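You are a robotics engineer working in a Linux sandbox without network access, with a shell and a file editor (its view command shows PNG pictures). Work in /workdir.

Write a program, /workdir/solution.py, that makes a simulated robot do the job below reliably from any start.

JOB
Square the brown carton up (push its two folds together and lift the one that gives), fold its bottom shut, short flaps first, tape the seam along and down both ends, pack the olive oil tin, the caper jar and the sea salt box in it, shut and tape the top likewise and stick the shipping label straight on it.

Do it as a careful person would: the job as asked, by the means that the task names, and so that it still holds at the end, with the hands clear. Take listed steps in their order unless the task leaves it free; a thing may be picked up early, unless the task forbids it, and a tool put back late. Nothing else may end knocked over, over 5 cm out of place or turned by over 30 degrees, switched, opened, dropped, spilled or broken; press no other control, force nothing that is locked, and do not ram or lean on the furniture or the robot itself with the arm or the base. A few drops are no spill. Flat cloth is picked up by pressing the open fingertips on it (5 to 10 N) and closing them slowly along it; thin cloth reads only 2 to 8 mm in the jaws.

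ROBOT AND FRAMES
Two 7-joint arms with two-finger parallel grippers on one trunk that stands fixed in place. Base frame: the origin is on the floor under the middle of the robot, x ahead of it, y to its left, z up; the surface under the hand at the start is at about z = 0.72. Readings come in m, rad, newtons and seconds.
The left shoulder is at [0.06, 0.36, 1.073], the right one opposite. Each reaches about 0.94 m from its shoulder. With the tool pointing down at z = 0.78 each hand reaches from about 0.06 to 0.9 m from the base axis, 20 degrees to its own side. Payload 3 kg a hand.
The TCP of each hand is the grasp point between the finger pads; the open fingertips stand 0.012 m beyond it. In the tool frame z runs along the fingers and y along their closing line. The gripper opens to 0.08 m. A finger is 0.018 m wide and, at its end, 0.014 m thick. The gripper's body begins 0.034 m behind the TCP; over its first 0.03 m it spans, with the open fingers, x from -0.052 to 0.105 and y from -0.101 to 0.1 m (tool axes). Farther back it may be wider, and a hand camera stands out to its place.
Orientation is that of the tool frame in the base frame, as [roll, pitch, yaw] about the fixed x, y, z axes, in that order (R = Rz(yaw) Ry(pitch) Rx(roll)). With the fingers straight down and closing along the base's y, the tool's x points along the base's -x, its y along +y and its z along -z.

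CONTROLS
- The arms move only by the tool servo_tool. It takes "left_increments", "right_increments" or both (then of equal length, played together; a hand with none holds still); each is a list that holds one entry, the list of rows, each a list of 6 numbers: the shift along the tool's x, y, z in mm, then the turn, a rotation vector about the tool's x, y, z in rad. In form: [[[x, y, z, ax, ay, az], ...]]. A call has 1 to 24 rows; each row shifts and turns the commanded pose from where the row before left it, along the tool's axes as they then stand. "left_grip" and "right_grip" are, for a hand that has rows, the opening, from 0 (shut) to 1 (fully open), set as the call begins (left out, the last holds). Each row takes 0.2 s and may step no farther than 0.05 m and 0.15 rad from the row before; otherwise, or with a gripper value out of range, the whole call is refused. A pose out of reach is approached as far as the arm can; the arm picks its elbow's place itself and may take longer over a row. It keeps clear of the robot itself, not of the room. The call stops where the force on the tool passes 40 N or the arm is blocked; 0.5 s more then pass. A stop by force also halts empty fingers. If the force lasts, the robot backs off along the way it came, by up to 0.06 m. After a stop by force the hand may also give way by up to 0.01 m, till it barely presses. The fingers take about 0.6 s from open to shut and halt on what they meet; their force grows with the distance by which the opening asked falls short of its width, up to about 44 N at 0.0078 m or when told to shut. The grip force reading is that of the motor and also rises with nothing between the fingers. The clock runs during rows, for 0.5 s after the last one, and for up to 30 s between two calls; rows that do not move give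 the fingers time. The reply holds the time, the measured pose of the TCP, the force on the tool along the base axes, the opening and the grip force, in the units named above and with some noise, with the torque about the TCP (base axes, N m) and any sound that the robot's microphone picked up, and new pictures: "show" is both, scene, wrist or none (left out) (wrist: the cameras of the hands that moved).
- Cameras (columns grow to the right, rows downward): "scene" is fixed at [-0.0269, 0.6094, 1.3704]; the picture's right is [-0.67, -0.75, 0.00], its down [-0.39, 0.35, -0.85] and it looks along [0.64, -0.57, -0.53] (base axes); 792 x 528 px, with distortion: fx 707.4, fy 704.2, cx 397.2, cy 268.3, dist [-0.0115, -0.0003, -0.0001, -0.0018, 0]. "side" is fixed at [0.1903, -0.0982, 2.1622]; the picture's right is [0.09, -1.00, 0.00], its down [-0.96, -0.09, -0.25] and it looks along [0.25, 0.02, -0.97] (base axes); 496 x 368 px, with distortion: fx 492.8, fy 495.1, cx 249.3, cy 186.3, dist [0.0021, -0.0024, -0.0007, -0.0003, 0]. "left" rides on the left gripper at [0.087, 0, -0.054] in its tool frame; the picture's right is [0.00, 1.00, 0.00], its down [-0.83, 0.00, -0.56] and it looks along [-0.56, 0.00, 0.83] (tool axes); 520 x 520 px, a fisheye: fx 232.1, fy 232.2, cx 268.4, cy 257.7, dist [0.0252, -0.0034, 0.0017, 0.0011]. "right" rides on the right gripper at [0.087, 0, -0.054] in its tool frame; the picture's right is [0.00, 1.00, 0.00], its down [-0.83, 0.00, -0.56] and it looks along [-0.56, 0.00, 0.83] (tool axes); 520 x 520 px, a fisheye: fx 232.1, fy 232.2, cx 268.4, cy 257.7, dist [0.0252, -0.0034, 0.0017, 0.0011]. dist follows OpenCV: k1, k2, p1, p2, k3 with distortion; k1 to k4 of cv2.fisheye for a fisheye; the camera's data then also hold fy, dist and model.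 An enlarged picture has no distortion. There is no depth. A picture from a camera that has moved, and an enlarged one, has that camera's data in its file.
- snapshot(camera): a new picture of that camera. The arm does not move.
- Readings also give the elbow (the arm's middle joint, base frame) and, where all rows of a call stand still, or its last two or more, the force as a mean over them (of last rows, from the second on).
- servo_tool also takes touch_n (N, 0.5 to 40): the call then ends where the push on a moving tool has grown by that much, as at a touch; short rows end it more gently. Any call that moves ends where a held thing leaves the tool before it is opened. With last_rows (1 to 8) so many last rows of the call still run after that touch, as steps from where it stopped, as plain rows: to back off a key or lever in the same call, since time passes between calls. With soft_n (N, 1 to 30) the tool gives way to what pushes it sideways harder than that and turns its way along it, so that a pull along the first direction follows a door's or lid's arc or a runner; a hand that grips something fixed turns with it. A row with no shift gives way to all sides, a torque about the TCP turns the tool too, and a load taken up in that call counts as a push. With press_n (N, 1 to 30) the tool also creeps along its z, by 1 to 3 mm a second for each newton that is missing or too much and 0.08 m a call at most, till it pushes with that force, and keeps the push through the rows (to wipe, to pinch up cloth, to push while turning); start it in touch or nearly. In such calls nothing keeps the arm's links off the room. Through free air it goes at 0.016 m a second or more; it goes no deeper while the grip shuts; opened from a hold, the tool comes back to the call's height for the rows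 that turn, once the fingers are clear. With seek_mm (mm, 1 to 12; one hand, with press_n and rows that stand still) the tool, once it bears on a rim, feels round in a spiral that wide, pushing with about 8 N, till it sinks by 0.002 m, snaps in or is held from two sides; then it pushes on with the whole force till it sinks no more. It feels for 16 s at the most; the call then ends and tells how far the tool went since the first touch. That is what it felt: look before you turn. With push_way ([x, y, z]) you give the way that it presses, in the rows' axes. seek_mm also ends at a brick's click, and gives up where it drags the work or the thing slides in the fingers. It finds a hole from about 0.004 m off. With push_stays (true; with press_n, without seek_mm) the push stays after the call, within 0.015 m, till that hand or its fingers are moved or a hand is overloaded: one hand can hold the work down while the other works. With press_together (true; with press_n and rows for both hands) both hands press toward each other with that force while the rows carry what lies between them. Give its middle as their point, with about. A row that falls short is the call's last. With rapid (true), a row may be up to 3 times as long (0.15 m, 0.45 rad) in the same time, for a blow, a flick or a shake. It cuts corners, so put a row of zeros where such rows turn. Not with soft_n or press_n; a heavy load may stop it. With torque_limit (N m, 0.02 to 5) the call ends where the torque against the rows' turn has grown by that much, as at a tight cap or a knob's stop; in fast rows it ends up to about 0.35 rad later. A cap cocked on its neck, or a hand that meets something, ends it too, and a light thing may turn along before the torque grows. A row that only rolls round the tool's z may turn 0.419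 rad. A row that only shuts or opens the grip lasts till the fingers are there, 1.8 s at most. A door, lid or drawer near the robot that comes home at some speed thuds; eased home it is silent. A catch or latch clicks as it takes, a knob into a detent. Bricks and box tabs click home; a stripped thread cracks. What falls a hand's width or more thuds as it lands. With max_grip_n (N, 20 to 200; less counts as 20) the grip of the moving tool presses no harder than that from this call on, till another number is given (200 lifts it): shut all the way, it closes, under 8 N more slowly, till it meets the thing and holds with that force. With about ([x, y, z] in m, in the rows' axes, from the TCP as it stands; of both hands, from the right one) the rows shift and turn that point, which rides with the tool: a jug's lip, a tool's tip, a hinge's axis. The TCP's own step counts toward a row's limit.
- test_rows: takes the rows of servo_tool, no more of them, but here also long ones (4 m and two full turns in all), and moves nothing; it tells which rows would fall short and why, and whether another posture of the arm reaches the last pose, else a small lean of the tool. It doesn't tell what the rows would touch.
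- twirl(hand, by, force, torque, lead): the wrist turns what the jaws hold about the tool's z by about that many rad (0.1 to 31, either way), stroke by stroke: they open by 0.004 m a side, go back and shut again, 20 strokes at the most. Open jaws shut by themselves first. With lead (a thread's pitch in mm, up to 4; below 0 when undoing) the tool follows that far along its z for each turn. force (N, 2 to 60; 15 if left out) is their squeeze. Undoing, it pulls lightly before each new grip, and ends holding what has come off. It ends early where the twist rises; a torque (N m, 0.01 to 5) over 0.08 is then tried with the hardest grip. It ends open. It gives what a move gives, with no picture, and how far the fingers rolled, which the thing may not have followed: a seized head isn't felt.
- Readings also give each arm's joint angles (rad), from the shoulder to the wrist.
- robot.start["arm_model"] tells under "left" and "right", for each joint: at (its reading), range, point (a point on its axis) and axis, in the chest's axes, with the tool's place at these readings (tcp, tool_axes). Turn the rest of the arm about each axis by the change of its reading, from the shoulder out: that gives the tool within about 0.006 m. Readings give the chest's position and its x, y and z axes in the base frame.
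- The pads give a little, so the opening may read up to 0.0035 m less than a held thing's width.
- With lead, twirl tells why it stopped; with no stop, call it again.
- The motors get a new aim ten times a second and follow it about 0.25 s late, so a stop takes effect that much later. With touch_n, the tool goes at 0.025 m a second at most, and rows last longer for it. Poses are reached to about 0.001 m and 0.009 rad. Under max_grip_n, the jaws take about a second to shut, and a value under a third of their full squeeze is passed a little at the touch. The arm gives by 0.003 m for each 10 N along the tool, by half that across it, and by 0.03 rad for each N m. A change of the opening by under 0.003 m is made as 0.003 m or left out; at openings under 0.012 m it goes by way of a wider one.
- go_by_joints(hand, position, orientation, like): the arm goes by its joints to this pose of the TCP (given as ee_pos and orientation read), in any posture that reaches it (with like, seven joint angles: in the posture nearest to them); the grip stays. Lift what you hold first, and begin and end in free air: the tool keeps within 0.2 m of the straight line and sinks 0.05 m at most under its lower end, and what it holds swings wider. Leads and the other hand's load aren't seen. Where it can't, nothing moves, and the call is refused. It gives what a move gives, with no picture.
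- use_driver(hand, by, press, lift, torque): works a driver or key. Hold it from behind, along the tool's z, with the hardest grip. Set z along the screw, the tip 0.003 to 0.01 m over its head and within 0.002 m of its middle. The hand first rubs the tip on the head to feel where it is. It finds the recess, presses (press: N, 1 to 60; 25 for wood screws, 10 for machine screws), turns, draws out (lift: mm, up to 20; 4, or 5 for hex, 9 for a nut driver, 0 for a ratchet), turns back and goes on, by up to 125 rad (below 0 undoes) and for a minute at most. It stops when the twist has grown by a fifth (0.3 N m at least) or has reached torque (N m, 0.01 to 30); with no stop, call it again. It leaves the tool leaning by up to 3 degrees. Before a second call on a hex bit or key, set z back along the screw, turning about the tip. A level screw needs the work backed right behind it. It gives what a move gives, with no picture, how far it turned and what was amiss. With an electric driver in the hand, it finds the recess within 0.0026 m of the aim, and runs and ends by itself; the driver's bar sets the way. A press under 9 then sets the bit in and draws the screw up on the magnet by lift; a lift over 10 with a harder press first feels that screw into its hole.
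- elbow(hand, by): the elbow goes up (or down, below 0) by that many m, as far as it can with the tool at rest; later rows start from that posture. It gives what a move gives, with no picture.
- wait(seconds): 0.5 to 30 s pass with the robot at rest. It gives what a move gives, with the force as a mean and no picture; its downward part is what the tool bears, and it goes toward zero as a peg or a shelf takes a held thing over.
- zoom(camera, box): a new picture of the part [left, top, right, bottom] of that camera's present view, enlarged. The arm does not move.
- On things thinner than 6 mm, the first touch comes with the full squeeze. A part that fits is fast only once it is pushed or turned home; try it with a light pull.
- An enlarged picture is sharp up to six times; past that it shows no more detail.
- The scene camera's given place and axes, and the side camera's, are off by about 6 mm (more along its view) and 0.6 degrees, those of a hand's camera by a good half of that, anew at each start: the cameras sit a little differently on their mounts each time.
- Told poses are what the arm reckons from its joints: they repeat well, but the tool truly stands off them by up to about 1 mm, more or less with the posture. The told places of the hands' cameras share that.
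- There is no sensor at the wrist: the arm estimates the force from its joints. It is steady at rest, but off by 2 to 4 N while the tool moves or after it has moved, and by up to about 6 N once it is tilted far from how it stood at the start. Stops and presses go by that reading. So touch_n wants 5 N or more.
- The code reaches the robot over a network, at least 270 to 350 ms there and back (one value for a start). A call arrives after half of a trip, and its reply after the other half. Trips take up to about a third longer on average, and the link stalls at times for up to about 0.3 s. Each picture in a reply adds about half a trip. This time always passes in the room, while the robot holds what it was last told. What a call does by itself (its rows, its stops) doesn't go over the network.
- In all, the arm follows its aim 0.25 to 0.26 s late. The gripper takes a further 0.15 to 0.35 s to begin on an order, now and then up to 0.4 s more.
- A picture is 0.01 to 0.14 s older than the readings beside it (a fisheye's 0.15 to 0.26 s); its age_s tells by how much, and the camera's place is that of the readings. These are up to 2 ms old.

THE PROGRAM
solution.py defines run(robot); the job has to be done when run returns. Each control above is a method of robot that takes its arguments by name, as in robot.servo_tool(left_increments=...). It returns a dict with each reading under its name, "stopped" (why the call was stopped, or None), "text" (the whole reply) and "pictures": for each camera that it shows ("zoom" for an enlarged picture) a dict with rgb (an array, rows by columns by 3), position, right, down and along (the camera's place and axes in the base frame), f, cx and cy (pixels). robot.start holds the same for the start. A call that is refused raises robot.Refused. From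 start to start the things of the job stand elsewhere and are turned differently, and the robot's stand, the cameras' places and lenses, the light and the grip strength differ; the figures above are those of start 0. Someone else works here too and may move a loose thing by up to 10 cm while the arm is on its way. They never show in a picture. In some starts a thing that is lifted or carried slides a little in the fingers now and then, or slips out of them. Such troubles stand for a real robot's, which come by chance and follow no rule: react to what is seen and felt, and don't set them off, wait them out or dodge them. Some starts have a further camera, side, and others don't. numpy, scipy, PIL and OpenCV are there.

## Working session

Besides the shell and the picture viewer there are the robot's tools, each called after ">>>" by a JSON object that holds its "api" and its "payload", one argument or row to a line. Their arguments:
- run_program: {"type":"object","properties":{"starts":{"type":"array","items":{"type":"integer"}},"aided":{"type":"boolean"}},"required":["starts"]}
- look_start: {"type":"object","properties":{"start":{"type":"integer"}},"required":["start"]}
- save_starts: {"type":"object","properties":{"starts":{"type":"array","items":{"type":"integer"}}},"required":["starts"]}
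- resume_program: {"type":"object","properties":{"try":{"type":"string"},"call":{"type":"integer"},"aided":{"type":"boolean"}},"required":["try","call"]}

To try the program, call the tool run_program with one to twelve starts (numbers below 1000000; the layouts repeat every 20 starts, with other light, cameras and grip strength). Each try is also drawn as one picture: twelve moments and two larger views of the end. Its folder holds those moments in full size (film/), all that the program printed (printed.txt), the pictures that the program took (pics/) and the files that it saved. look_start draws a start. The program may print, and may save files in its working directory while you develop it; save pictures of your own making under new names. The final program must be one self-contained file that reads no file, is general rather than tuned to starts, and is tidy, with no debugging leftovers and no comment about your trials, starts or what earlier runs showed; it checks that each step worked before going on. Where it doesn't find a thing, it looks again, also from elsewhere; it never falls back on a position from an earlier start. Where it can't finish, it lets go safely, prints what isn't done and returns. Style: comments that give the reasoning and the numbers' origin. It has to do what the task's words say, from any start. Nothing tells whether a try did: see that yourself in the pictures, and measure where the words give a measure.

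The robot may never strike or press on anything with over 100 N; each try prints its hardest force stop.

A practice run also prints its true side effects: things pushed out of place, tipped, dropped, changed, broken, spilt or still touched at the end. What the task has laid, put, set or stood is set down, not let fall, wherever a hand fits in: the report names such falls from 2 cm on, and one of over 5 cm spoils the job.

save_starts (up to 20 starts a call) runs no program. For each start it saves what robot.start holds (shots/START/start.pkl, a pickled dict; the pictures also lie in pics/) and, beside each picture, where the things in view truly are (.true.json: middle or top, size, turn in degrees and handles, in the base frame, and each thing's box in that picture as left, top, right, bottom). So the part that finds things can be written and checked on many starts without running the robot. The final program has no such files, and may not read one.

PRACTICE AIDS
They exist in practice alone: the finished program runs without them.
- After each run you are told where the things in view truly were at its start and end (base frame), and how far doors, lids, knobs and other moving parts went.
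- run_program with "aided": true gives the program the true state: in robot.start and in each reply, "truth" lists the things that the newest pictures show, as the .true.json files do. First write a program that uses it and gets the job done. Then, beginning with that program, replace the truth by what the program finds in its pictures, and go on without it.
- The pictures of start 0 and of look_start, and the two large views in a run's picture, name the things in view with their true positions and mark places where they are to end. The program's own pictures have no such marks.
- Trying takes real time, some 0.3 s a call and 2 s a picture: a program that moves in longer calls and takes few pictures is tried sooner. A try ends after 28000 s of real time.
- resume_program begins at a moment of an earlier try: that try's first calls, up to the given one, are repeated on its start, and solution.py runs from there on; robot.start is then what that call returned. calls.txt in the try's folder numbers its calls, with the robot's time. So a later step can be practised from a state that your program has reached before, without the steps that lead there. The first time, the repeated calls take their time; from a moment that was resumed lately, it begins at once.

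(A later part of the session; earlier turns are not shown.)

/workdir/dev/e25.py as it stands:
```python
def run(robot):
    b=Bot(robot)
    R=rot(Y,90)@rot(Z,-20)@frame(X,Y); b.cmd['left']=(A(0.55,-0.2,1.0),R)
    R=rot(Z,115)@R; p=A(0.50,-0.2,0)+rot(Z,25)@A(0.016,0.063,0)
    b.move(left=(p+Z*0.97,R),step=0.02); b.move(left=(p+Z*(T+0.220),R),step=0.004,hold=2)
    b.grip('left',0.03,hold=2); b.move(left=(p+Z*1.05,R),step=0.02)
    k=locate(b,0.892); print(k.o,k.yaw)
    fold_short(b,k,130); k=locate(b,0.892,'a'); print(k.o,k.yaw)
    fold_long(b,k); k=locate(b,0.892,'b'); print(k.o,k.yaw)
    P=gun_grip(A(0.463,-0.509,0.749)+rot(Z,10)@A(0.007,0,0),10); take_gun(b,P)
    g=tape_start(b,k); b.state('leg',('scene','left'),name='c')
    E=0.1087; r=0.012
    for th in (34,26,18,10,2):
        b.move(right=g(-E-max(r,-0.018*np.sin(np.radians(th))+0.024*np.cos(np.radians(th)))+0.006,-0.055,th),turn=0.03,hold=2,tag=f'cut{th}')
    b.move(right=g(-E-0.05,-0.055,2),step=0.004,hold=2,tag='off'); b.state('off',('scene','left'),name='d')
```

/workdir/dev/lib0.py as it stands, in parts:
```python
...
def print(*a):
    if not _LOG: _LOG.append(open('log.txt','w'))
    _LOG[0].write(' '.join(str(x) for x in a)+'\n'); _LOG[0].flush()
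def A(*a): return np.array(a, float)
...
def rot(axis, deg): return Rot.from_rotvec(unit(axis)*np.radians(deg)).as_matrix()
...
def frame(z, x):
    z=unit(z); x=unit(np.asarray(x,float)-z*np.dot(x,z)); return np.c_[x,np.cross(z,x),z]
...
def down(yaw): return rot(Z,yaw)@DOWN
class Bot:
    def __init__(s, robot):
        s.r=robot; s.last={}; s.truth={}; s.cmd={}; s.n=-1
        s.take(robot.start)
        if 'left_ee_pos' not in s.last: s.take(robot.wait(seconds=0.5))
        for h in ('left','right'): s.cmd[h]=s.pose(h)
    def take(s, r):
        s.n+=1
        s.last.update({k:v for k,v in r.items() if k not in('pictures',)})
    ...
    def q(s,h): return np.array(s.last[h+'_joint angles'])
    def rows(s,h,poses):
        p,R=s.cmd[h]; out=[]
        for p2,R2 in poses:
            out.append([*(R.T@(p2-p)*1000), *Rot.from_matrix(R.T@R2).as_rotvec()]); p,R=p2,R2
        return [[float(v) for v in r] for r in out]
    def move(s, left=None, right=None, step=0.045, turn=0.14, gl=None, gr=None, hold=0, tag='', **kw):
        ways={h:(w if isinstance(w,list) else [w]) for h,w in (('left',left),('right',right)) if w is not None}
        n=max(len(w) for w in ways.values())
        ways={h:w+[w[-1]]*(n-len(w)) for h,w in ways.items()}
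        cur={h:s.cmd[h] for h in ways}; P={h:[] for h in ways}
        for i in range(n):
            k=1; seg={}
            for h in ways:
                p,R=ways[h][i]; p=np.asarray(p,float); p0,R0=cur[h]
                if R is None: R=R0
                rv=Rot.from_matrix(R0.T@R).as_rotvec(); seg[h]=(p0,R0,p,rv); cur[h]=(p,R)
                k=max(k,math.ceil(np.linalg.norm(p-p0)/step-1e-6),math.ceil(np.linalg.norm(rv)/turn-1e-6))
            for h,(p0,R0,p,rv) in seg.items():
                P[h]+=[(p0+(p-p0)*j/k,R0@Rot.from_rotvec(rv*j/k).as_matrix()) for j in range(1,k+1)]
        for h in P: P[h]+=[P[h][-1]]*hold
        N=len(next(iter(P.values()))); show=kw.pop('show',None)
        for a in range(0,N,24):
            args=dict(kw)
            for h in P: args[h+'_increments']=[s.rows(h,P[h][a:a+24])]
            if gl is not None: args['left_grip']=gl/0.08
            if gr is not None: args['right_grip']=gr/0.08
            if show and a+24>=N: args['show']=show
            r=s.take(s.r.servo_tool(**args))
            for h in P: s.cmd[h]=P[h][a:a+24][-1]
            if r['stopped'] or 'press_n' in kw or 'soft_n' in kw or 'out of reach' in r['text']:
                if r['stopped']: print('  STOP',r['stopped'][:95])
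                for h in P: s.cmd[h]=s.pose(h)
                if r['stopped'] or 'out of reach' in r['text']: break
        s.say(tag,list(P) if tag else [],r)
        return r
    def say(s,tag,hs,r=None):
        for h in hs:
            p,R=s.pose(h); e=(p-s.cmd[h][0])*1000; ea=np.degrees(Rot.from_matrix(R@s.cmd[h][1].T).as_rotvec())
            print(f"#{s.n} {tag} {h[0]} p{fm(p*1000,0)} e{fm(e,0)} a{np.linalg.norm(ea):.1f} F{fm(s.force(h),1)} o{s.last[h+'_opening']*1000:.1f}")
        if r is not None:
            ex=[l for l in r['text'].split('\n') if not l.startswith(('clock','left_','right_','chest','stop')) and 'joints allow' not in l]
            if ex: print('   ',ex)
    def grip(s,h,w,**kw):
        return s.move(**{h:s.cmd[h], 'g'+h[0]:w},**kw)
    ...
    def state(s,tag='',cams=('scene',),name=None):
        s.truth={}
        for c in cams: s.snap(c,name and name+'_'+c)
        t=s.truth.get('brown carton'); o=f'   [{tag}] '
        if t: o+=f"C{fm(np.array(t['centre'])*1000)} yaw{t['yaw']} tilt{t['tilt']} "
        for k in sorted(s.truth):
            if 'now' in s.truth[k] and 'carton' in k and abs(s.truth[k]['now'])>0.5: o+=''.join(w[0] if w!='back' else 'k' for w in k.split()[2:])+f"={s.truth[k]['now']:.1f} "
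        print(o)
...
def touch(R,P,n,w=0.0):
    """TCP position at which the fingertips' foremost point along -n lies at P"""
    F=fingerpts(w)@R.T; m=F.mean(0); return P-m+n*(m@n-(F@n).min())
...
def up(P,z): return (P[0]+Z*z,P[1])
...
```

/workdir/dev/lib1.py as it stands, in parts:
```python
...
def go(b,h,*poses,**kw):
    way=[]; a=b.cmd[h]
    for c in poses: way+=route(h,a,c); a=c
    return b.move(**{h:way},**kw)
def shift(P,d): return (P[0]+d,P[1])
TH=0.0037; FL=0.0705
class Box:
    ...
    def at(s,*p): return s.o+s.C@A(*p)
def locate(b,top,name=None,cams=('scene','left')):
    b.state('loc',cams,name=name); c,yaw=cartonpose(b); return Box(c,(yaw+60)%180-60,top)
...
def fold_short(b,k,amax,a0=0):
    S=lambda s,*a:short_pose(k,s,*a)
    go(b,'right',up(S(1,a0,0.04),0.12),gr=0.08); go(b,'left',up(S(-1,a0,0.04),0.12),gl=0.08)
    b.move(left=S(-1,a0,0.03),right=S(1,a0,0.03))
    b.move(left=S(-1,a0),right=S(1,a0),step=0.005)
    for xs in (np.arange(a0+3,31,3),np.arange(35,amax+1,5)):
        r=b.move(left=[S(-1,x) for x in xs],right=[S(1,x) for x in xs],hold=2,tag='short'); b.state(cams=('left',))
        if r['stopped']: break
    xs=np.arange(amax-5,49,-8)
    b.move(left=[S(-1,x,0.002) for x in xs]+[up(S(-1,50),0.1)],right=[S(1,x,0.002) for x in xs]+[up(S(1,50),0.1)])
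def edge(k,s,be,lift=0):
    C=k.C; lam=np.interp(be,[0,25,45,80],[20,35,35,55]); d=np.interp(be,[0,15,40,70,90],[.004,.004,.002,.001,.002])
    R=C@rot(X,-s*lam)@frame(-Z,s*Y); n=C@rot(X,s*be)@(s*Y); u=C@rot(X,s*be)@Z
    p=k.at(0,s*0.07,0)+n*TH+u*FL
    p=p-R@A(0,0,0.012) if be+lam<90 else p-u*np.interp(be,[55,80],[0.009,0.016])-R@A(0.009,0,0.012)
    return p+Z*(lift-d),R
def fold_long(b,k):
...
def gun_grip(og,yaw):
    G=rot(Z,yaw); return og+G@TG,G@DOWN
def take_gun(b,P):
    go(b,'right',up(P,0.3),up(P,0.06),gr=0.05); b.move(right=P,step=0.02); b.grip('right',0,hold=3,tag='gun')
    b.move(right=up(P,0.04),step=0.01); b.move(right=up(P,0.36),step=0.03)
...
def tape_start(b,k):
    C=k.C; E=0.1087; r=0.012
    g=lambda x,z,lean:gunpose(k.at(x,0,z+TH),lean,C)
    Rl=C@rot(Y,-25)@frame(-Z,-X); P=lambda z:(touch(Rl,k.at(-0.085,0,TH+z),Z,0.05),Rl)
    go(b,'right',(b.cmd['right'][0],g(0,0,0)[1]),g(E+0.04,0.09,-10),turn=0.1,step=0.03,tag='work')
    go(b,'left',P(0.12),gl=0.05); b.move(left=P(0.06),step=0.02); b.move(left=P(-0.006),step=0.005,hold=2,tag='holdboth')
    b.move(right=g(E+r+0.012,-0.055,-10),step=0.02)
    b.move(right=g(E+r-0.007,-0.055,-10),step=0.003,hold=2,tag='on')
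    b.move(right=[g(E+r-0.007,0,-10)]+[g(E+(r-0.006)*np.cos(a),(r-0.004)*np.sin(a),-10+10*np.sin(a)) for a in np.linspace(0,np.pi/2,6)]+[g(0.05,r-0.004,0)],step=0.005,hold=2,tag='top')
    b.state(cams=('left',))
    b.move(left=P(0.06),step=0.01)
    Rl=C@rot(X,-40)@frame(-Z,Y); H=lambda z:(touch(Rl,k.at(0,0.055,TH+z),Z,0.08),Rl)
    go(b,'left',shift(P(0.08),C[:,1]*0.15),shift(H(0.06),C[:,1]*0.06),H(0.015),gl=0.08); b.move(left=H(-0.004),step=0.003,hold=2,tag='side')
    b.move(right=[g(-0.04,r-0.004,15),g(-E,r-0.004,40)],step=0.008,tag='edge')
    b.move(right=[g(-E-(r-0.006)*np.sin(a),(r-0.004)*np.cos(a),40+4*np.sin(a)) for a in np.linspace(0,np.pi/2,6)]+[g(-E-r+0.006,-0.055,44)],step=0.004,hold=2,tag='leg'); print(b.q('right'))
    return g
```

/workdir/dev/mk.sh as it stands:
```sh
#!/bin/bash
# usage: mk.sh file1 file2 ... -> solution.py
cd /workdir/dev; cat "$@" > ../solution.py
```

View /workdir/start0/pics/000_scene.png

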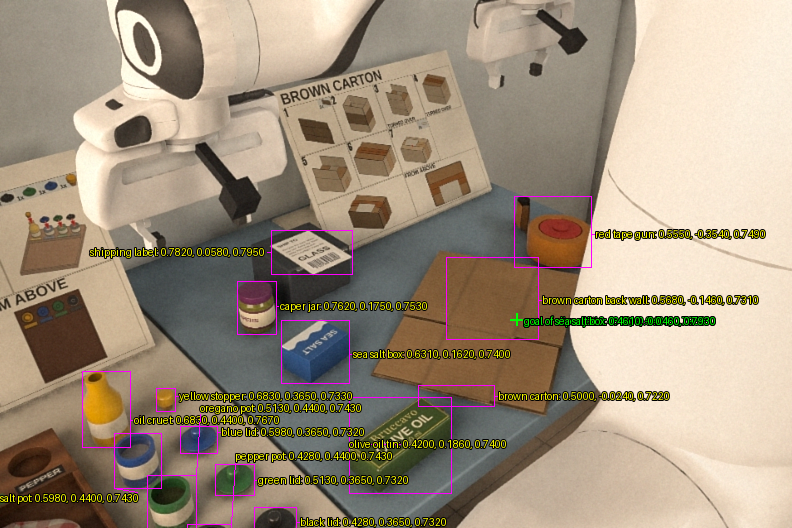

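```bash
cd /workdir; head -40 runs/031_start5/log.txt | cut -c1-220; sed -n 20,36p runs/031_start5/calls.txt | cut -c1-150; cat dev/e8.py dev/e10.py
```

```text
   [loc] C(499,-272,841) yaw25.0 tilt90 kw=116.7 lw=63.3 rw=63.3 
[ 0.5005 -0.2005  0.892 ] 25.0
    ['left hand out of reach, approached as far as the arm can: row 1 (row 1: the arm would meet the other arm; short by 0.01 m and 0.07 rad)']
    ['left hand out of reach, approached as far as the arm can: row 1 (row 1: the arm would meet the other arm; short by 0.022 m and 0.14 rad)']
    ['left hand out of reach, approached as far as the arm can: row 5 (row 5: the arm would meet the other arm; short by 0.003 m and 0.017 rad)']
#11 short l p(472,-152,1040) e(0,0,0) a0.0 F(1.0,-2.5,0.3) o79.7
#11 short r p(672,-109,1022) e(0,0,0) a0.0 F(1.0,-1.1,1.7) o80.0
    ['left hand out of reach, approached as far as the arm can: row 1 (row 1: the arm would meet the other arm; short by 0.02 m and 0.14 rad)']
   [] C(499,-272,841) yaw25.0 tilt90 kw=116.7 lw=63.3 rw=63.3 
#13 short l p(469,-156,1037) e(0,0,0) a0.0 F(0.9,-2.0,0.8) o79.7
#13 short r p(666,-112,1012) e(0,0,0) a0.0 F(1.7,-1.1,1.6) o80.0
    ['left hand out of reach, approached as far as the arm can: row 1 (row 1: the arm would meet the other arm; short by 0.012 m and 0.087 rad)']
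   [] C(499,-272,841) yaw25.0 tilt90 kw=116.7 lw=63.3 rw=63.3 
  STOP stopped in row 7 (right hand): the force on the tool passed its limit at 54 N (the readings are
   [loc] C(490,-277,841) yaw23.0 tilt90 kbf=-1.3 kw=116.7 ftf=1.0 ltf=-1.0 lw=63.3 rbf=0.8 rw=63.3 
[ 0.4935 -0.205   0.892 ] 23.0
  STOP stopped in row 12 (right hand): the force on the tool passed its limit at 44 N (the readings ar
#21 hold r p(518,-231,917) e(0,0,0) a0.0 F(-2.1,-1.9,5.8) o80.0
#24 B38 l p(479,-170,966) e(-0,2,8) a1.2 F(-0.1,5.1,12.4) o59.8
   [] C(497,-300,841) yaw35.0 tilt90 kbf=10.0 ktf=-2.9 kw=132.3 ftf=2.5 lbf=-3.7 lw=47.7 rbf=-4.3 rw=47.7 
#29 A38 r p(507,-242,961) e(-0,-3,4) a0.9 F(-3.0,-6.2,11.7) o59.2
   [] C(505,-300,841) yaw35.0 tilt90 kbf=11.4 kw=129.5 fbf=38.5 ftf=4.3 lbf=-23.4 ltf=-1.0 lw=50.5 rbf=-4.7 rw=50.5 
#31 shut l p(486,-187,924) e(0,-0,18) a2.9 F(2.0,1.1,32.7) o60.2
#31 shut r p(500,-226,908) e(-1,-2,2) a0.6 F(1.0,-4.3,9.6) o60.2
   [loc] C(500,-305,841) yaw26.0 tilt90 kbf=24.8 ktf=-0.6 kw=125.9 fbf=45.8 ftf=1.8 lbf=-44.9 ltf=-1.0 lw=54.1 rbf=-14.6 rw=54.1 
[ 0.5105 -0.234   0.892 ] 26.0
#38 gun r p(493,-504,751) e(-6,-2,0) a1.4 F(-0.1,-2.3,1.9) o22.1
#42 work r p(709,-141,1169) e(4,0,-5) a1.2 F(0.7,-1.0,-2.1) o22.1
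    ['left hand out of reach, approached as far as the arm can: row 18 (row 18: the arm would meet the other arm; short by 0.003 m and 0.035 rad)']
    ['left hand out of reach, approached as far as the arm can: row 1 (row 1: the arm would meet the other arm; short by 0.016 m and 0.035 rad)']
  STOP stopped in row 2 (left hand): the arm was blocked (arm near the other arm); the commanded pose 
#45 holdboth l p(432,-262,1034) e(0,0,0) a0.0 F(0.7,-0.8,-0.5) o49.6
    ['left hand out of reach, approached as far as the arm can: row 1 (row 1: the arm would meet the other arm; short by 0.003 m and 0.0 rad)']
#47 on r p(675,-157,1025) e(1,-1,-4) a1.2 F(-0.1,-1.5,-2.8) o22.1
#49 top r p(589,-200,1099) e(2,-1,-2) a1.0 F(1.4,-0.1,-1.8) o22.1
   [] C(431,-270,842) yaw28.0 tilt90 kbf=24.7 kw=125.2 fbf=45.5 lbf=-44.6 ltf=-1.0 lw=54.8 rbf=-11.9 rw=54.8 
  STOP stopped in row 3 (left hand): the force on the tool passed its limit at 43 N (the readings are 
#53 side l p(487,-179,950) e(0,0,0) a0.0 F(2.3,0.3,9.8) o79.4
#55 edge r p(325,-329,1073) e(2,-2,-3) a1.0 F(0.4,-1.9,-1.4) o22.1
#57 leg r p(310,-338,1003) e(3,-2,-2) a0.8 F(2.4,-0.4,-2.0) o22.1
20 49.5 s snapshot
21 52.2 s servo_tool
22 52.5 s snapshot
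23 57.3 s servo_tool
24 61.2 s servo_tool
25 64.1 s servo_tool
26 65.9 s servo_tool
27 67.9 s servo_tool
28 68.3 s snapshot
29 68.8 s snapshot
30 74.5 s servo_tool
31 76.2 s servo_tool
32 77.2 s servo_tool
33 79.1 s servo_tool
34 80.1 s servo_tool
35 80.5 s snapshot
36 81.7 s servo_tool
T=0.72
def run(robot):
    b=Bot(robot)
    t=b.truth['brown carton']; c=np.array(t['centre']); c[2]=T
    C=rot(Z,t['yaw']+90)
    def tip(side,lean,y,z,dx=0):
        R=C@rot(X,-side*lean)@frame(-Z,side*Y)
        return c+C@A(dx,y,z)-R@A(-0.009,0,0.012),R
    L=lambda d,z=0: tip(1,8,0.105-d,0.003+z); R=lambda d,z=0: tip(-1,8,-0.245+d,0.009+z)
    b.move(left=L(-0.01,0.1),right=R(-0.006,0.1),gl=0.05,gr=0.05)
    b.move(left=L(-0.01),right=R(-0.006),step=0.01,tag='down')
    b.move(left=L(0.011),right=R(0.011),step=0.002,hold=2)
    b.move(left=L(0.011),right=R(0.011,0.015),step=0.002,hold=2)
    def pre(a): return np.interp(a,[8,14,25,60,90,125],[0.011,0.006,0.003,0.002,0.001,0.0])
    def both(th,sh):
        phi=max(0,th-62); lam=np.interp(th,[30,62],[8,14])
        a=np.radians(th-phi); f=np.radians(phi); p=pre(th)
        yl=-0.105+0.21*np.cos(f)+sh; zl=0.21*np.sin(f)
        yr=-0.105-0.14*np.cos(a)+sh; zr=0.14*np.sin(a)
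        return tip(1,lam,yl+0.003*np.sin(np.radians(th))-p,zl+0.003-0.003*np.sin(f)), tip(-1,np.interp(th,[20,60],[8,0]),yr+p-0.004*np.sin(np.radians(min(th,90))),zr+0.004-0.005*np.sin(a))
    def go(ths,tag,sh):
        w=[both(x,s) for x,s in zip(ths,np.interp(ths,[10,60],[0,sh]))]
        b.move(left=[x[0] for x in w],right=[x[1] for x in w],hold=2,tag=tag); b.state(tag,name=tag)
    go(np.arange(10,63,2),'a062',-0.07)
    go(np.arange(64,123,3),'a122',-0.07); go(np.arange(119,61,-3),'b062',-0.07)
    l,r=b.cmd['left'],b.cmd['right']
    b.move(left=(l[0]+A(0,0.02,0.01),l[1]),right=(r[0]+A(0,-0.03,-0.005),r[1]),step=0.004,tag='rel')
    b.move(left=(l[0]+A(0,0.2,0.25),l[1]),right=(r[0]+A(0,-0.03,0.08),r[1]),tag='away'); b.state('away',('scene','right'),name='c')
    def drag(th1,over,tag):
        t=b.truth['brown carton']; c=np.array(t['centre']); c[2]=T; C=rot(Z,t['yaw']+90)
        th0=[b.truth[k]['now'] for k in ('brown carton left wall','brown carton right wall') if k in b.truth][0]
        Rr=C@frame(-Z,-Y)
        def P(th,d): return c+C@A(0,-0.105+0.02-0.14*np.cos(np.radians(th)),0.0074+0.14*np.sin(np.radians(th))+0.012-d),Rr
        b.move(right=P(th0,-0.02)); b.move(right=P(th0,0),step=0.004)
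        ths=np.r_[np.arange(th0+2,th1,3),th1]
        b.move(right=[P(x,over) for x in ths],hold=2,tag=tag); b.state(tag,('scene','right'),name=tag)
        b.move(right=[P(x,np.interp(x,[90,120],[-0.002,0])) for x in np.arange(th1,84,-3)]+[P(84,-0.05)]); b.state(tag+'r',('scene','right'))
    drag(121,0.002,'d121'); drag(121,0.002,'e121'); drag(150,0.002,'f150'); drag(172,0.002,'g172')
T=0.72
def run(robot):
    b=Bot(robot)
    l,r=b.cmd['left'],b.cmd['right']
    b.move(left=(l[0]+A(0,0.05,0.25),l[1]),right=(r[0]+A(0,-0.03,0.15),r[1]))
    b.move(right=(A(0.55,-0.55,1.1),down(0)))
    P=A(0.418,-0.25,0.846)
    R=rot(Z,-20)@frame(X,Y)
    b.move(left=[(A(0.35,-0.1,1.05),rot(Y,50)@R),(P-A(0.06,0,-0.05),R),(P-A(0.05,0,0),R)],gl=0.04,tag='pre'); b.state('pre',('scene','left'),name='a')
    b.move(left=(P,R),step=0.02,tag='at')
    b.grip('left',0,hold=3,tag='grip'); b.state('grip',name='b')
    b.move(left=(P+A(0,0.02,0.08),R),step=0.02,hold=3,tag='lift'); b.state('lift',name='c')
    b.move(left=(A(0.55,-0.2,1.0),rot(Y,90)@R),step=0.02,turn=0.1,hold=3,tag='tip'); b.state('tip',name='d')
    R2=rot(Z,90)@rot(Y,90)@R
    b.move(left=(A(0.50,-0.13,0.97),R2),step=0.02,turn=0.1,hold=3,tag='yaw'); b.state('yaw',name='e')
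    b.move(left=(A(0.50,-0.13,T+0.241-0.022+0.001),R2),step=0.004,hold=3,tag='set'); b.state('set',name='f')
    b.grip('left',0.03,hold=3,tag='open'); b.state('open',name='g')
    print(b.truth)
```

```bash
cd /workdir/dev; python3 - <<'E'
s=open('lib0.py').read()
s=s.replace("hold=0, tag='', **kw):","hold=0, tag='', ok=False, **kw):")
s=s.replace("""        s.say(tag,list(P) if tag else [],r)
        return r""","""        bad=(r['stopped'] and 'touch_n' not in kw) or 'out of reach' in r['text']
        s.say(tag,list(P) if tag or bad else [],r)
        if bad and not ok:
            s.state('abort',('scene',),name='z'); print({h:s.q(h) for h in P}); raise Abort()
        return r""")
s=s.replace("class Bot:","class Abort(Exception): pass\ndef run(robot):\n    try: main(Bot(robot))\n    except Abort: print('ABORT')\nclass Bot:")
open('lib0.py','w').write(s)
s=open('lib1.py').read()
s=s.replace("go(b,'right',up(S(1,a0,0.04),0.12),gr=0.08); go(b,'left',up(S(-1,a0,0.04),0.12),gl=0.08)","go(b,'left',up(S(-1,a0,0.04),0.12),gl=0.08); go(b,'right',shift(up(S(1,a0,0.04),0.12),A(0.05,-0.15,0)),up(S(1,a0,0.04),0.12),gr=0.08)")
s=s.replace("""    go(b,'right',(b.cmd['right'][0],g(0,0,0)[1]),g(E+0.04,0.09,-10),turn=0.1,step=0.03,tag='work')
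    go(b,'left',P(0.12),gl=0.05); b.move(left=P(0.06),step=0.02); b.move(left=P(-0.006),step=0.005,hold=2,tag='holdboth')
""","""    go(b,'right',(b.cmd['right'][0]+A(0.12,0,0),g(0,0,0)[1]),turn=0.1,step=0.03,tag='work')
    go(b,'left',P(0.12),gl=0.05); b.move(left=P(0.06),step=0.02); b.move(left=P(-0.006),step=0.005,hold=2,tag='holdboth')
    go(b,'right',shift(g(E+0.04,0.09,-10),-C[:,1]*0.15),g(E+0.04,0.09,-10),turn=0.1,step=0.03,tag='work')
""")
open('lib1.py','w').write(s)
s=open('e25.py').read()
s=s.replace("def run(robot):\n    b=Bot(robot)\n","def main(b):\n")
open('e26.py','w').write(s)
E
./mk.sh lib0.py lib1.py e26.py
```

```text
(no output)
```

>>> {"api": "resume_program", "payload": {
  "try": "014_start5",
  "call": 23,
  "aided": true
}}

```text
start 5: the program ran to its end; ended at 77 s after 9 calls; force stops 0; side effects: none; picture: runs/032_start5/film.png
truly, at the start (base frame, m): brown carton middle [0.518, -0.125, 0.722], turned -90.0 degrees; olive oil tin middle [0.422, 0.16, 0.74], turned -38.0 degrees; brown carton inside top [0.473, -0.125, 0.793], turned -90.0 degrees; caper jar middle [0.596, 0.136, 0.753], turned -19.0 degrees; sea salt box middle [0.755, 0.088, 0.74], turned -99.0 degrees; shipping label middle [0.743, -0.045, 0.795], turned -90.0 degrees; brown carton back top flap middle [0.604, -0.265, 0.731], turned to 0.0 degrees (shut 90.0, open 0.0); brown carton back wall middle [0.518, -0.265, 0.731], turned to 178.0 degrees (shut 90.0, open 0.0); brown carton front top flap middle [0.604, -0.125, 0.722], turned to 0.0 degrees (shut 90.0, open 0.0); green lid middle [0.513, 0.265, 0.732], turned -90.0 degrees; brown carton right top flap middle [0.6, -0.3, 0.724], turned to -0.0 degrees (shut 90.0, open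 0.0); brown carton left top flap middle [0.6, -0.09, 0.728], turned to 0.0 degrees (shut 90.0, open 0.0); blue lid middle [0.598, 0.265, 0.732], turned -90.0 degrees; brown carton right wall middle [0.518, -0.3, 0.724], turned to 2.0 degrees (shut 90.0, open 0.0); brown carton left wall middle [0.518, -0.09, 0.728], turned to 2.0 degrees (shut 90.0, open 0.0); black lid middle [0.428, 0.265, 0.732], turned -90.0 degrees
truly, at the end (base frame, m): brown carton middle [0.499, -0.272, 0.841], turned 25.0 degrees; olive oil tin middle [0.422, 0.16, 0.74], turned -38.0 degrees; brown carton inside top [0.469, -0.206, 0.886], turned 25.0 degrees; caper jar middle [0.596, 0.136, 0.753], turned -19.0 degrees; sea salt box middle [0.755, 0.088, 0.74], turned -99.0 degrees; shipping label middle [0.743, -0.045, 0.795], turned -90.0 degrees; brown carton left bottom flap middle [0.403, -0.244, 0.924], turned to 0.0 degrees (shut 90.0, open 0.0); brown carton front bottom flap middle [0.499, -0.272, 0.928], turned to 0.1 degrees (shut 90.0, open 0.0); brown carton left wall middle [0.403, -0.244, 0.841], turned to 63.2 degrees (shut 90.0, open 0.0); brown carton back bottom flap middle [0.502, -0.128, 0.928], turned to 0.2 degrees (shut 90.0, open 0.0); brown carton left top flap middle [0.403, -0.244, 0.759], turned to 0.0 degrees (shut 90.0, open 0.0); brown carton right bottom flap middle [0.598, -0.156, 0.924], turned to -0.0 degrees (shut 90.0, open 0.0); brown carton back wall middle [0.502, -0.128, 0.841], turned to 116.8 degrees (shut 90.0, open 0.0); red tape gun middle [0.552, -0.477, 0.749], turned 10.0 degrees; brown carton front top flap middle [0.499, -0.271, 0.755], turned to 1.3 degrees (shut 90.0, open 0.0); brown carton right wall middle [0.598, -0.156, 0.841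], turned to 63.2 degrees (shut 90.0, open 0.0)
truly, parts that move: brown carton back top flap turns from 90 (shut) to 0 (open) degrees: 0 at the start, 0 to 0 on the way, -0 at the end; brown carton back wall turns from 90 (shut) to 0 (open) degrees: 178 at the start, 116.7 to 178 on the way, 116.8 at the end; brown carton front top flap turns from 90 (shut) to 0 (open) degrees: 0 at the start, 0 to 1.3 on the way, 1.3 at the end; brown carton right top flap turns from 90 (shut) to 0 (open) degrees: -0 at the start, -0 to -0 on the way, -0 at the end; brown carton left top flap turns from 90 (shut) to 0 (open) degrees: 0 at the start, 0 to 0 on the way, 0 at the end; brown carton right wall turns from 90 (shut) to 0 (open) degrees: 2 at the start, 2 to 63.3 on the way, 63.2 at the end; brown carton left wall turns from 90 (shut) to 0 (open) degrees: 2 at the start, 2 to 63.3 on the way, 63.2 at the end; brown carton back bottom flap turns from 90 (shut) to 0 (open) degrees: -2.1 at the start, -2.1 to 0.2 on the way, 0.2 at the end
```

```bash
cd /workdir; dev/L
```

```text
/workdir/runs/032_start5
   [loc] C(499,-272,841) yaw25.0 tilt90 kw=116.8 lw=63.2 rw=63.2 
[ 0.5005 -0.2     0.892 ] 25.0
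#8  r p(625,-426,1081) e(0,0,0) a0.0 F(-0.2,-1.6,1.8) o80.0
    ['right hand out of reach, approached as far as the arm can: row 9 (row 9: the arm would meet the other arm; short by 0.018 m and 0.105 rad)']
   [abort] C(499,-272,841) yaw25.0 tilt90 kw=116.8 ftf=1.3 lw=63.2 rw=63.2 
{'right': array([-0.817,  0.209,  0.789,  1.817, -0.234,  1.349, -0.801])}
ABORT
```

```bash
cd /workdir/dev; cat >> lib1.py <<'E'
def flap_pinch(k,s,x=0.0,lift=0):
    return k.at(x,s*(0.07+TH/2),FL-0.018+lift),k.C@frame(-Z,s*Y)
def shift_by_flap(b,h,k,k2,s):
    go(b,h,flap_pinch(k,s,0,0.1),**{'g'+h[0]:0.04}); b.move(**{h:flap_pinch(k,s)},step=0.02); b.grip(h,0,hold=2,tag='pinch')
    b.move(**{h:flap_pinch(k2,s,0,0.001)},step=0.015,turn=0.08,hold=1,tag='moved'); b.grip(h,0.04,hold=1); b.move(**{h:flap_pinch(k2,s,0,0.1)})
E
cat > e26.py <<'E'
def main(b):
    k=locate(b,0.892); print(k.o,k.yaw,b.cmd)
    for h,y in (('left',0.1),('right',-0.45)):
        p,R=b.cmd[h]; go(b,h,(A(p[0],p[1],1.08),R))
    go(b,'right',(A(0.55,-0.5,1.1),down(0)))
    shift_by_flap(b,'left',k,Box((0.5,-0.2),25,0.892),1)
    k=locate(b,0.892,'a'); print(k.o,k.yaw)
    fold_long(b,k); k=locate(b,0.892,'b'); print(k.o,k.yaw)
    P=gun_grip(A(0.463,-0.509,0.749)+rot(Z,10)@A(0.007,0,0),10); take_gun(b,P)
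    g=tape_start(b,k); b.state('leg',('scene','left'),name='c')
    E=0.1087; r=0.012
    for th in (34,26,18,10,2):
        b.move(right=g(-E-max(r,-0.018*np.sin(np.radians(th))+0.024*np.cos(np.radians(th)))+0.006,-0.055,th),turn=0.03,hold=2,tag=f'cut{th}')
    b.move(right=g(-E-0.05,-0.055,2),step=0.004,hold=2,tag='off'); b.state('off',('scene','left'),name='d')
E
./mk.sh lib0.py lib1.py e26.py
```

```text
(no output)
```

>>> {"api": "resume_program", "payload": {
  "try": "024_start5",
  "call": 51,
  "aided": true
}}

```text
start 5: the program ran to its end; ended at 112 s after 8 calls; force stops 1, the hardest at 40 N; side effects: order back bottom is still touched; picture: runs/033_start5/film.png
truly, at the start (base frame, m): brown carton middle [0.518, -0.125, 0.722], turned -90.0 degrees; olive oil tin middle [0.422, 0.16, 0.74], turned -38.0 degrees; brown carton inside top [0.473, -0.125, 0.793], turned -90.0 degrees; caper jar middle [0.596, 0.136, 0.753], turned -19.0 degrees; sea salt box middle [0.755, 0.088, 0.74], turned -99.0 degrees; shipping label middle [0.743, -0.045, 0.795], turned -90.0 degrees; brown carton back top flap middle [0.604, -0.265, 0.731], turned to 0.0 degrees (shut 90.0, open 0.0); brown carton back wall middle [0.518, -0.265, 0.731], turned to 178.0 degrees (shut 90.0, open 0.0); brown carton front top flap middle [0.604, -0.125, 0.722], turned to 0.0 degrees (shut 90.0, open 0.0); green lid middle [0.513, 0.265, 0.732], turned -90.0 degrees; brown carton right top flap middle [0.6, -0.3, 0.724], turned to -0.0 degrees (shut 90.0, open 0.0); brown carton left top flap middle [0.6, -0.09, 0.728], turned to 0.0 degrees (shut 90.0, open 0.0); blue lid middle [0.598, 0.265, 0.732], turned -90.0 degrees; brown carton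 right wall middle [0.518, -0.3, 0.724], turned to 2.0 degrees (shut 90.0, open 0.0); brown carton left wall middle [0.518, -0.09, 0.728], turned to 2.0 degrees (shut 90.0, open 0.0); black lid middle [0.428, 0.265, 0.732], turned -90.0 degrees
truly, at the end (base frame, m): brown carton middle [0.474, -0.265, 0.842], turned -3.0 degrees; olive oil tin middle [0.422, 0.16, 0.74], turned -38.0 degrees; brown carton inside top [0.478, -0.193, 0.886], turned -3.0 degrees; caper jar middle [0.596, 0.136, 0.753], turned -19.0 degrees; sea salt box middle [0.755, 0.088, 0.74], turned -99.0 degrees; shipping label middle [0.743, -0.045, 0.795], turned -90.0 degrees; brown carton back bottom flap middle [0.488, -0.122, 0.928], turned to 0.3 degrees (shut 90.0, open 0.0); brown carton left bottom flap middle [0.409, -0.191, 0.896], turned to 78.2 degrees (shut 90.0, open 0.0); brown carton right bottom flap middle [0.552, -0.196, 0.889], turned to 89.1 degrees (shut 90.0, open 0.0); brown carton back wall middle [0.488, -0.122, 0.841], turned to 92.8 degrees (shut 90.0, open 0.0); brown carton front bottom flap middle [0.474, -0.265, 0.928], turned to 0.1 degrees (shut 90.0, open 0.0); brown carton right wall middle [0.588, -0.199, 0.841], turned to 87.2 degrees (shut 90.0, open 0.0); brown carton left wall middle [0.374, -0.188, 0.841], turned to 87.2 degrees (shut 90.0, open 0.0); brown carton back top flap middle [0.488, -0.122, 0.755], turned to 0.2 degrees (shut 90.0, open 0.0); brown carton right top flap middle [0.587, -0.2, 0.759], turned to -0.0 degrees (shut 90.0, open 0.0); brown carton left top flap middle [0.374, -0.188, 0.759], turned to 0.0 degrees (shut 90.0, open 0.0)
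truly, parts that move: brown carton back top flap turns from 90 (shut) to 0 (open) degrees: 0 at the start, 0 to 0.4 on the way, 0.2 at the end; brown carton back wall turns from 90 (shut) to 0 (open) degrees: 178 at the start, 92.8 to 178 on the way, 92.8 at the end; brown carton front top flap turns from 90 (shut) to 0 (open) degrees: 0 at the start, 0 to 1 on the way, 1 at the end; brown carton right top flap turns from 90 (shut) to 0 (open) degrees: -0 at the start, -0 to -0 on the way, -0 at the end; brown carton left top flap turns from 90 (shut) to 0 (open) degrees: 0 at the start, 0 to 0 on the way, 0 at the end; brown carton right wall turns from 90 (shut) to 0 (open) degrees: 2 at the start, 2 to 87.2 on the way, 87.2 at the end; brown carton left wall turns from 90 (shut) to 0 (open) degrees: 2 at the start, 2 to 87.2 on the way, 87.2 at the end; brown carton left bottom flap turns from 90 (shut) to 0 (open) degrees: 78.2 at the start, 78.2 to 78.2 on the way, 78.2 at the end
```

```bash
cd /workdir; dev/L
```

```text
/workdir/runs/033_start5
   [loc] C(474,-265,841) yaw-3.0 tilt90 kw=92.8 ftf=1.0 lbf=78.2 lw=87.2 rbf=89.1 rw=87.2 
[ 0.481  -0.1935  0.892 ] -3.0 {'left': (array([ 0.3814, -0.2025,  1.0523]), array([[ 0.0018,  0.9062,  0.4228],
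       [ 1.    ,  0.0001, -0.0044],
       [-0.004 ,  0.4229, -0.9062]])), 'right': (array([ 0.5868, -0.1827,  1.0517]), array([[-0.0002, -0.9041, -0.4274],
       [-1.    ,  0.0002,  0.0001],
       [ 0.    ,  0.4274, -0.9041]]))}
  STOP stopped in row 5 (left hand): the force on the tool passed its limit at 40 N (the readings are 
#7  l p(485,-122,975) e(0,0,0) a0.0 F(0.7,-1.2,3.3) o40.0
   [abort] C(474,-265,841) yaw-3.0 tilt90 kw=92.8 lbf=78.2 lw=87.2 rbf=89.1 rw=87.2 
{'left': array([-0.07 ,  0.7  ,  1.105,  1.768, -0.691,  1.124, -0.36 ])}
ABORT
```

```bash
cd /workdir/dev; sed -i 's/FL-0.018+lift),k.C@frame(-Z,s\*Y)/FL-0.018+lift),k.C@DOWN/' lib1.py; sed -i 's/,b.cmd)/)/' e26.py; ./mk.sh lib0.py lib1.py e26.py
```

```text
(no output)
```

>>> {"api": "resume_program", "payload": {
  "try": "024_start5",
  "call": 51,
  "aided": true
}}

```text
start 5: the program ran to its end; ended at 137 s after 19 calls; force stops 0; side effects: order left bottom is still touched; order right bottom is still touched; picture: runs/034_start5/film.png
truly, at the start (base frame, m): brown carton middle [0.518, -0.125, 0.722], turned -90.0 degrees; olive oil tin middle [0.422, 0.16, 0.74], turned -38.0 degrees; brown carton inside top [0.473, -0.125, 0.793], turned -90.0 degrees; caper jar middle [0.596, 0.136, 0.753], turned -19.0 degrees; sea salt box middle [0.755, 0.088, 0.74], turned -99.0 degrees; shipping label middle [0.743, -0.045, 0.795], turned -90.0 degrees; brown carton back top flap middle [0.604, -0.265, 0.731], turned to 0.0 degrees (shut 90.0, open 0.0); brown carton back wall middle [0.518, -0.265, 0.731], turned to 178.0 degrees (shut 90.0, open 0.0); brown carton front top flap middle [0.604, -0.125, 0.722], turned to 0.0 degrees (shut 90.0, open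 0.0); green lid middle [0.513, 0.265, 0.732], turned -90.0 degrees; brown carton right top flap middle [0.6, -0.3, 0.724], turned to -0.0 degrees (shut 90.0, open 0.0); brown carton left top flap middle [0.6, -0.09, 0.728], turned to 0.0 degrees (shut 90.0, open 0.0); blue lid middle [0.598, 0.265, 0.732], turned -90.0 degrees; brown carton right wall middle [0.518, -0.3, 0.724], turned to 2.0 degrees (shut 90.0, open 0.0); brown carton left wall middle [0.518, -0.09, 0.728], turned to 2.0 degrees (shut 90.0, open 0.0); black lid middle [0.428, 0.265, 0.732], turned -90.0 degrees
truly, at the end (base frame, m): brown carton middle [0.527, -0.265, 0.841], turned 25.0 degrees; olive oil tin middle [0.422, 0.16, 0.74], turned -38.0 degrees; brown carton inside top [0.497, -0.2, 0.886], turned 25.0 degrees; caper jar middle [0.596, 0.136, 0.753], turned -19.0 degrees; sea salt box middle [0.755, 0.088, 0.74], turned -99.0 degrees; shipping label middle [0.743, -0.045, 0.795], turned -90.0 degrees; brown carton front bottom flap middle [0.527, -0.265, 0.928], turned to 0.1 degrees (shut 90.0, open 0.0); brown carton back bottom flap middle [0.473, -0.132, 0.928], turned to -0.2 degrees (shut 90.0, open 0.0); brown carton right bottom flap middle [0.565, -0.167, 0.884], turned to 96.7 degrees (shut 90.0, open 0.0); brown carton left bottom flap middle [0.436, -0.23, 0.884], turned to 96.2 degrees (shut 90.0, open 0.0); brown carton back wall middle [0.473, -0.132, 0.841], turned to 92.8 degrees (shut 90.0, open 0.0); brown carton right wall middle [0.597, -0.154, 0.841], turned to 87.2 degrees (shut 90.0, open 0.0); brown carton left wall middle [0.403, -0.243, 0.841], turned to 87.2 degrees (shut 90.0, open 0.0); brown carton front top flap middle [0.527, -0.265, 0.755],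 turned to 1.1 degrees (shut 90.0, open 0.0); brown carton back top flap middle [0.473, -0.132, 0.755], turned to 0.4 degrees (shut 90.0, open 0.0); brown carton right top flap middle [0.597, -0.154, 0.759], turned to -0.0 degrees (shut 90.0, open 0.0)
truly, parts that move: brown carton back top flap turns from 90 (shut) to 0 (open) degrees: 0 at the start, 0 to 0.4 on the way, 0.4 at the end; brown carton back wall turns from 90 (shut) to 0 (open) degrees: 178 at the start, 92.8 to 178 on the way, 92.8 at the end; brown carton front top flap turns from 90 (shut) to 0 (open) degrees: 0 at the start, 0 to 1.1 on the way, 1.1 at the end; brown carton right top flap turns from 90 (shut) to 0 (open) degrees: -0 at the start, -0 to -0 on the way, -0 at the end; brown carton left top flap turns from 90 (shut) to 0 (open) degrees: 0 at the start, 0 to 0 on the way, 0 at the end; brown carton right wall turns from 90 (shut) to 0 (open) degrees: 2 at the start, 2 to 87.2 on the way, 87.2 at the end; brown carton left wall turns from 90 (shut) to 0 (open) degrees: 2 at the start, 2 to 87.2 on the way, 87.2 at the end; brown carton left bottom flap turns from 90 (shut) to 0 (open) degrees: 78.2 at the start, 78.1 to 96.2 on the way, 96.2 at the end
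```

```bash
cd /workdir; dev/L
```

```text
/workdir/runs/034_start5
   [loc] C(474,-265,841) yaw-3.0 tilt90 kw=92.8 ftf=1.0 lbf=78.2 lw=87.2 rbf=89.1 rw=87.2 
[ 0.481  -0.1935  0.892 ] -3.0
#8 pinch l p(484,-122,944) e(-0,0,-0) a0.2 F(2.0,-1.5,0.6) o3.2
#9 moved l p(470,-135,945) e(0,0,-1) a0.3 F(0.5,-1.5,-0.2) o3.2
   [loc] C(527,-264,841) yaw25.0 tilt90 kw=92.8 lbf=78.1 lw=87.2 rbf=89.1 rw=87.2 
[ 0.5    -0.1975  0.892 ] 25.0
#17 hold r p(514,-224,897) e(1,0,0) a0.2 F(-0.1,-0.7,2.3) o80.0
#18  l p(463,-118,986) e(0,0,0) a0.0 F(1.2,-2.3,0.4) o60.2
    ['left hand out of reach, approached as far as the arm can: row 5 (row 5: the arm would meet the other arm; short by 0.009 m and 0.0 rad)']
   [abort] C(527,-265,841) yaw25.0 tilt90 kw=92.8 ftf=1.1 lbf=96.2 lw=87.2 rbf=96.7 rw=87.2 
{'left': array([ 0.03 ,  0.305,  0.84 ,  2.145, -0.26 ,  0.469, -0.112])}
ABORT
```

```bash
cd /workdir/dev; cat >> lib1.py <<'E'
import re
def probe(b,left=None,right=None):
    ways={h:w for h,w in (('left',left),('right',right)) if w is not None}
    n=max(len(w) for w in ways.values()); ways={h:w+[w[-1]]*(n-len(w)) for h,w in ways.items()}
    return b.r.test_rows(**{h+'_increments':[b.rows(h,w)] for h,w in ways.items()})
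E
cat > e27.py <<'E'
def main(b):
    for c in ((0.5,-0.2),(0.5,-0.1)):
      for yaw in (-15,0,12,25,45):
        k=Box(c,yaw,0.892); C=k.C; y=C[:,1]; R=C@rot(X,8)@frame(-Z,-Y)
        hold=lambda z:(touch(R,k.at(0,-0.028,z),Z,0.08),R)
        e=edge(k,1,0)
        L=[shift(e,y*0.2)]*2+[shift(e,y*d) for d in np.arange(0.05,-0.051,-0.005)]
        r=probe(b,left=L,right=[up(hold(0),0.1),hold(-0.008)])
        print(c,yaw,r['text'][:400].replace('\n','|'))
    print(r.keys())
E
./mk.sh lib0.py lib1.py e27.py
```

```text
(no output)
```

>>> {"api": "run_program", "payload": {
  "starts": [5],
  "aided": true
}}

```text
start 5: the program ran to its end; ended at 3 s after 10 calls; force stops 0; side effects: none; picture: runs/035_start5/film.png
truly, at the start (base frame, m): brown carton middle [0.518, -0.125, 0.722], turned -90.0 degrees; olive oil tin middle [0.422, 0.16, 0.74], turned -38.0 degrees; brown carton inside top [0.473, -0.125, 0.793], turned -90.0 degrees; caper jar middle [0.596, 0.136, 0.753], turned -19.0 degrees; sea salt box middle [0.755, 0.088, 0.74], turned -99.0 degrees; shipping label middle [0.743, -0.045, 0.795], turned -90.0 degrees; brown carton back top flap middle [0.604, -0.265, 0.731], turned to 0.0 degrees (shut 90.0, open 0.0); brown carton back wall middle [0.518, -0.265, 0.731], turned to 178.0 degrees (shut 90.0, open 0.0); brown carton front top flap middle [0.604, -0.125, 0.722], turned to 0.0 degrees (shut 90.0, open 0.0); green lid middle [0.513, 0.265, 0.732], turned -90.0 degrees; brown carton right top flap middle [0.6, -0.3, 0.724], turned to -0.0 degrees (shut 90.0, open 0.0); brown carton left top flap middle [0.6, -0.09, 0.728], turned to 0.0 degrees (shut 90.0, open 0.0); blue lid middle [0.598, 0.265, 0.732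], turned -90.0 degrees; brown carton right wall middle [0.518, -0.3, 0.724], turned to 2.0 degrees (shut 90.0, open 0.0); brown carton left wall middle [0.518, -0.09, 0.728], turned to 2.0 degrees (shut 90.0, open 0.0); black lid middle [0.428, 0.265, 0.732], turned -90.0 degrees
truly, at the end (base frame, m): brown carton middle [0.518, -0.125, 0.722], turned -90.0 degrees; olive oil tin middle [0.422, 0.16, 0.74], turned -38.0 degrees; brown carton inside top [0.473, -0.125, 0.793], turned -90.0 degrees; caper jar middle [0.596, 0.136, 0.753], turned -19.0 degrees; sea salt box middle [0.755, 0.088, 0.74], turned -99.0 degrees; shipping label middle [0.743, -0.045, 0.795], turned -90.0 degrees; brown carton back top flap middle [0.604, -0.265, 0.731], turned to 0.0 degrees (shut 90.0, open 0.0); brown carton back wall middle [0.518, -0.265, 0.731], turned to 178.0 degrees (shut 90.0, open 0.0); brown carton front top flap middle [0.604, -0.125, 0.722], turned to 0.0 degrees (shut 90.0, open 0.0); green lid middle [0.513, 0.265, 0.732], turned -90.0 degrees; brown carton right top flap middle [0.6, -0.3, 0.724], turned to -0.0 degrees (shut 90.0, open 0.0); brown carton left top flap middle [0.6, -0.09, 0.728], turned to 0.0 degrees (shut 90.0, open 0.0); blue lid middle [0.598, 0.265, 0.732], turned -90.0 degrees; brown carton right wall middle [0.518, -0.3, 0.724], turned to 2.0 degrees (shut 90.0, open 0.0); brown carton left wall middle [0.518, -0.09, 0.728], turned to 2.0 degrees (shut 90.0, open 0.0); black lid middle [0.428, 0.265, 0.732], turned -90.0 degrees
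truly, parts that move: brown carton back top flap turns from 90 (shut) to 0 (open) degrees: 0 at the start, 0 to 0 on the way, 0 at the end; brown carton back wall turns from 90 (shut) to 0 (open) degrees: 178 at the start, 178 to 178 on the way, 178 at the end; brown carton front top flap turns from 90 (shut) to 0 (open) degrees: 0 at the start, 0 to 0 on the way, 0 at the end; brown carton right top flap turns from 90 (shut) to 0 (open) degrees: -0 at the start, -0 to -0 on the way, -0 at the end; brown carton left top flap turns from 90 (shut) to 0 (open) degrees: 0 at the start, 0 to 0 on the way, 0 at the end; brown carton right wall turns from 90 (shut) to 0 (open) degrees: 2 at the start, 2 to 2 on the way, 2 at the end; brown carton left wall turns from 90 (shut) to 0 (open) degrees: 2 at the start, 2 to 2 on the way, 2 at the end
```

```bash
cd /workdir; dev/L 420
```

```text
/workdir/runs/035_start5
(0.5, -0.2) -15 every row is in reach
(0.5, -0.2) 0 left hand would fall short: row 22, 23 (row 22: the arm would meet the other arm; short by 0.005 m and 0.0 rad; no clear posture reaches the last pose from here; it does with the tool turned by [-0.262, 0.0, 0.0] rad about the base axes)
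(0.5, -0.2) 12 left hand would fall short: row 18, 19, 20, 21, 22, 23 (row 18: the arm would meet the other arm; short by 0.003 m and 0.0 rad; no clear posture reaches the last pose from here; it does with the tool turned by [-0.262, -0.052, 0.0] rad about the base axes)
(0.5, -0.2) 25 left hand would fall short: row 13, 14, 15, 16, 17, 18, 19, 20, 21, 22, 23 (row 13: the arm would meet the other arm; short by 0.006 m and 0.0 rad; no clear posture reaches the last pose from here; it does with the tool turned by [-0.244, -0.105, 0.0] rad about the base axes)
(0.5, -0.2) 45 left hand would fall short: row 8, 9, 10, 11, 12, 13, 14, 15, 16, 17, 18, 19, 20, 21, 22, 23 (row 8: the arm would meet the other arm; short by 0.006 m and 0.0 rad; no clear posture reaches the last pose from here; it does with the tool turned by [0.349, -0.349, 0.175] rad about the base axes)
(0.5, -0.1) -15 every row is in reach
(0.5, -0.1) 0 every row is in reach
(0.5, -0.1) 12 left hand would fall short: row 23 (row 23: the arm would meet the other arm; short by 0.005 m and 0.0 rad; another posture of the arm reaches the last pose)
(0.5, -0.1) 25 left hand would fall short: row 19, 20, 21, 22, 23 (row 19: the arm would meet the other arm; short by 0.006 m and 0.0 rad; another posture of the arm reaches the last pose)
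(0.5, -0.1) 45 left hand would fall short: row 11, 12, 13, 14, 15, 16, 17, 18, 19, 20, 21, 22, 23 (row 11: the arm would meet the other arm; short by 0.006 m and 0.0 rad; another posture of the arm reaches the last pose)
dict_keys(['stopped', 'text', 'left hand would fall short', 'truth', 'pictures'])
```

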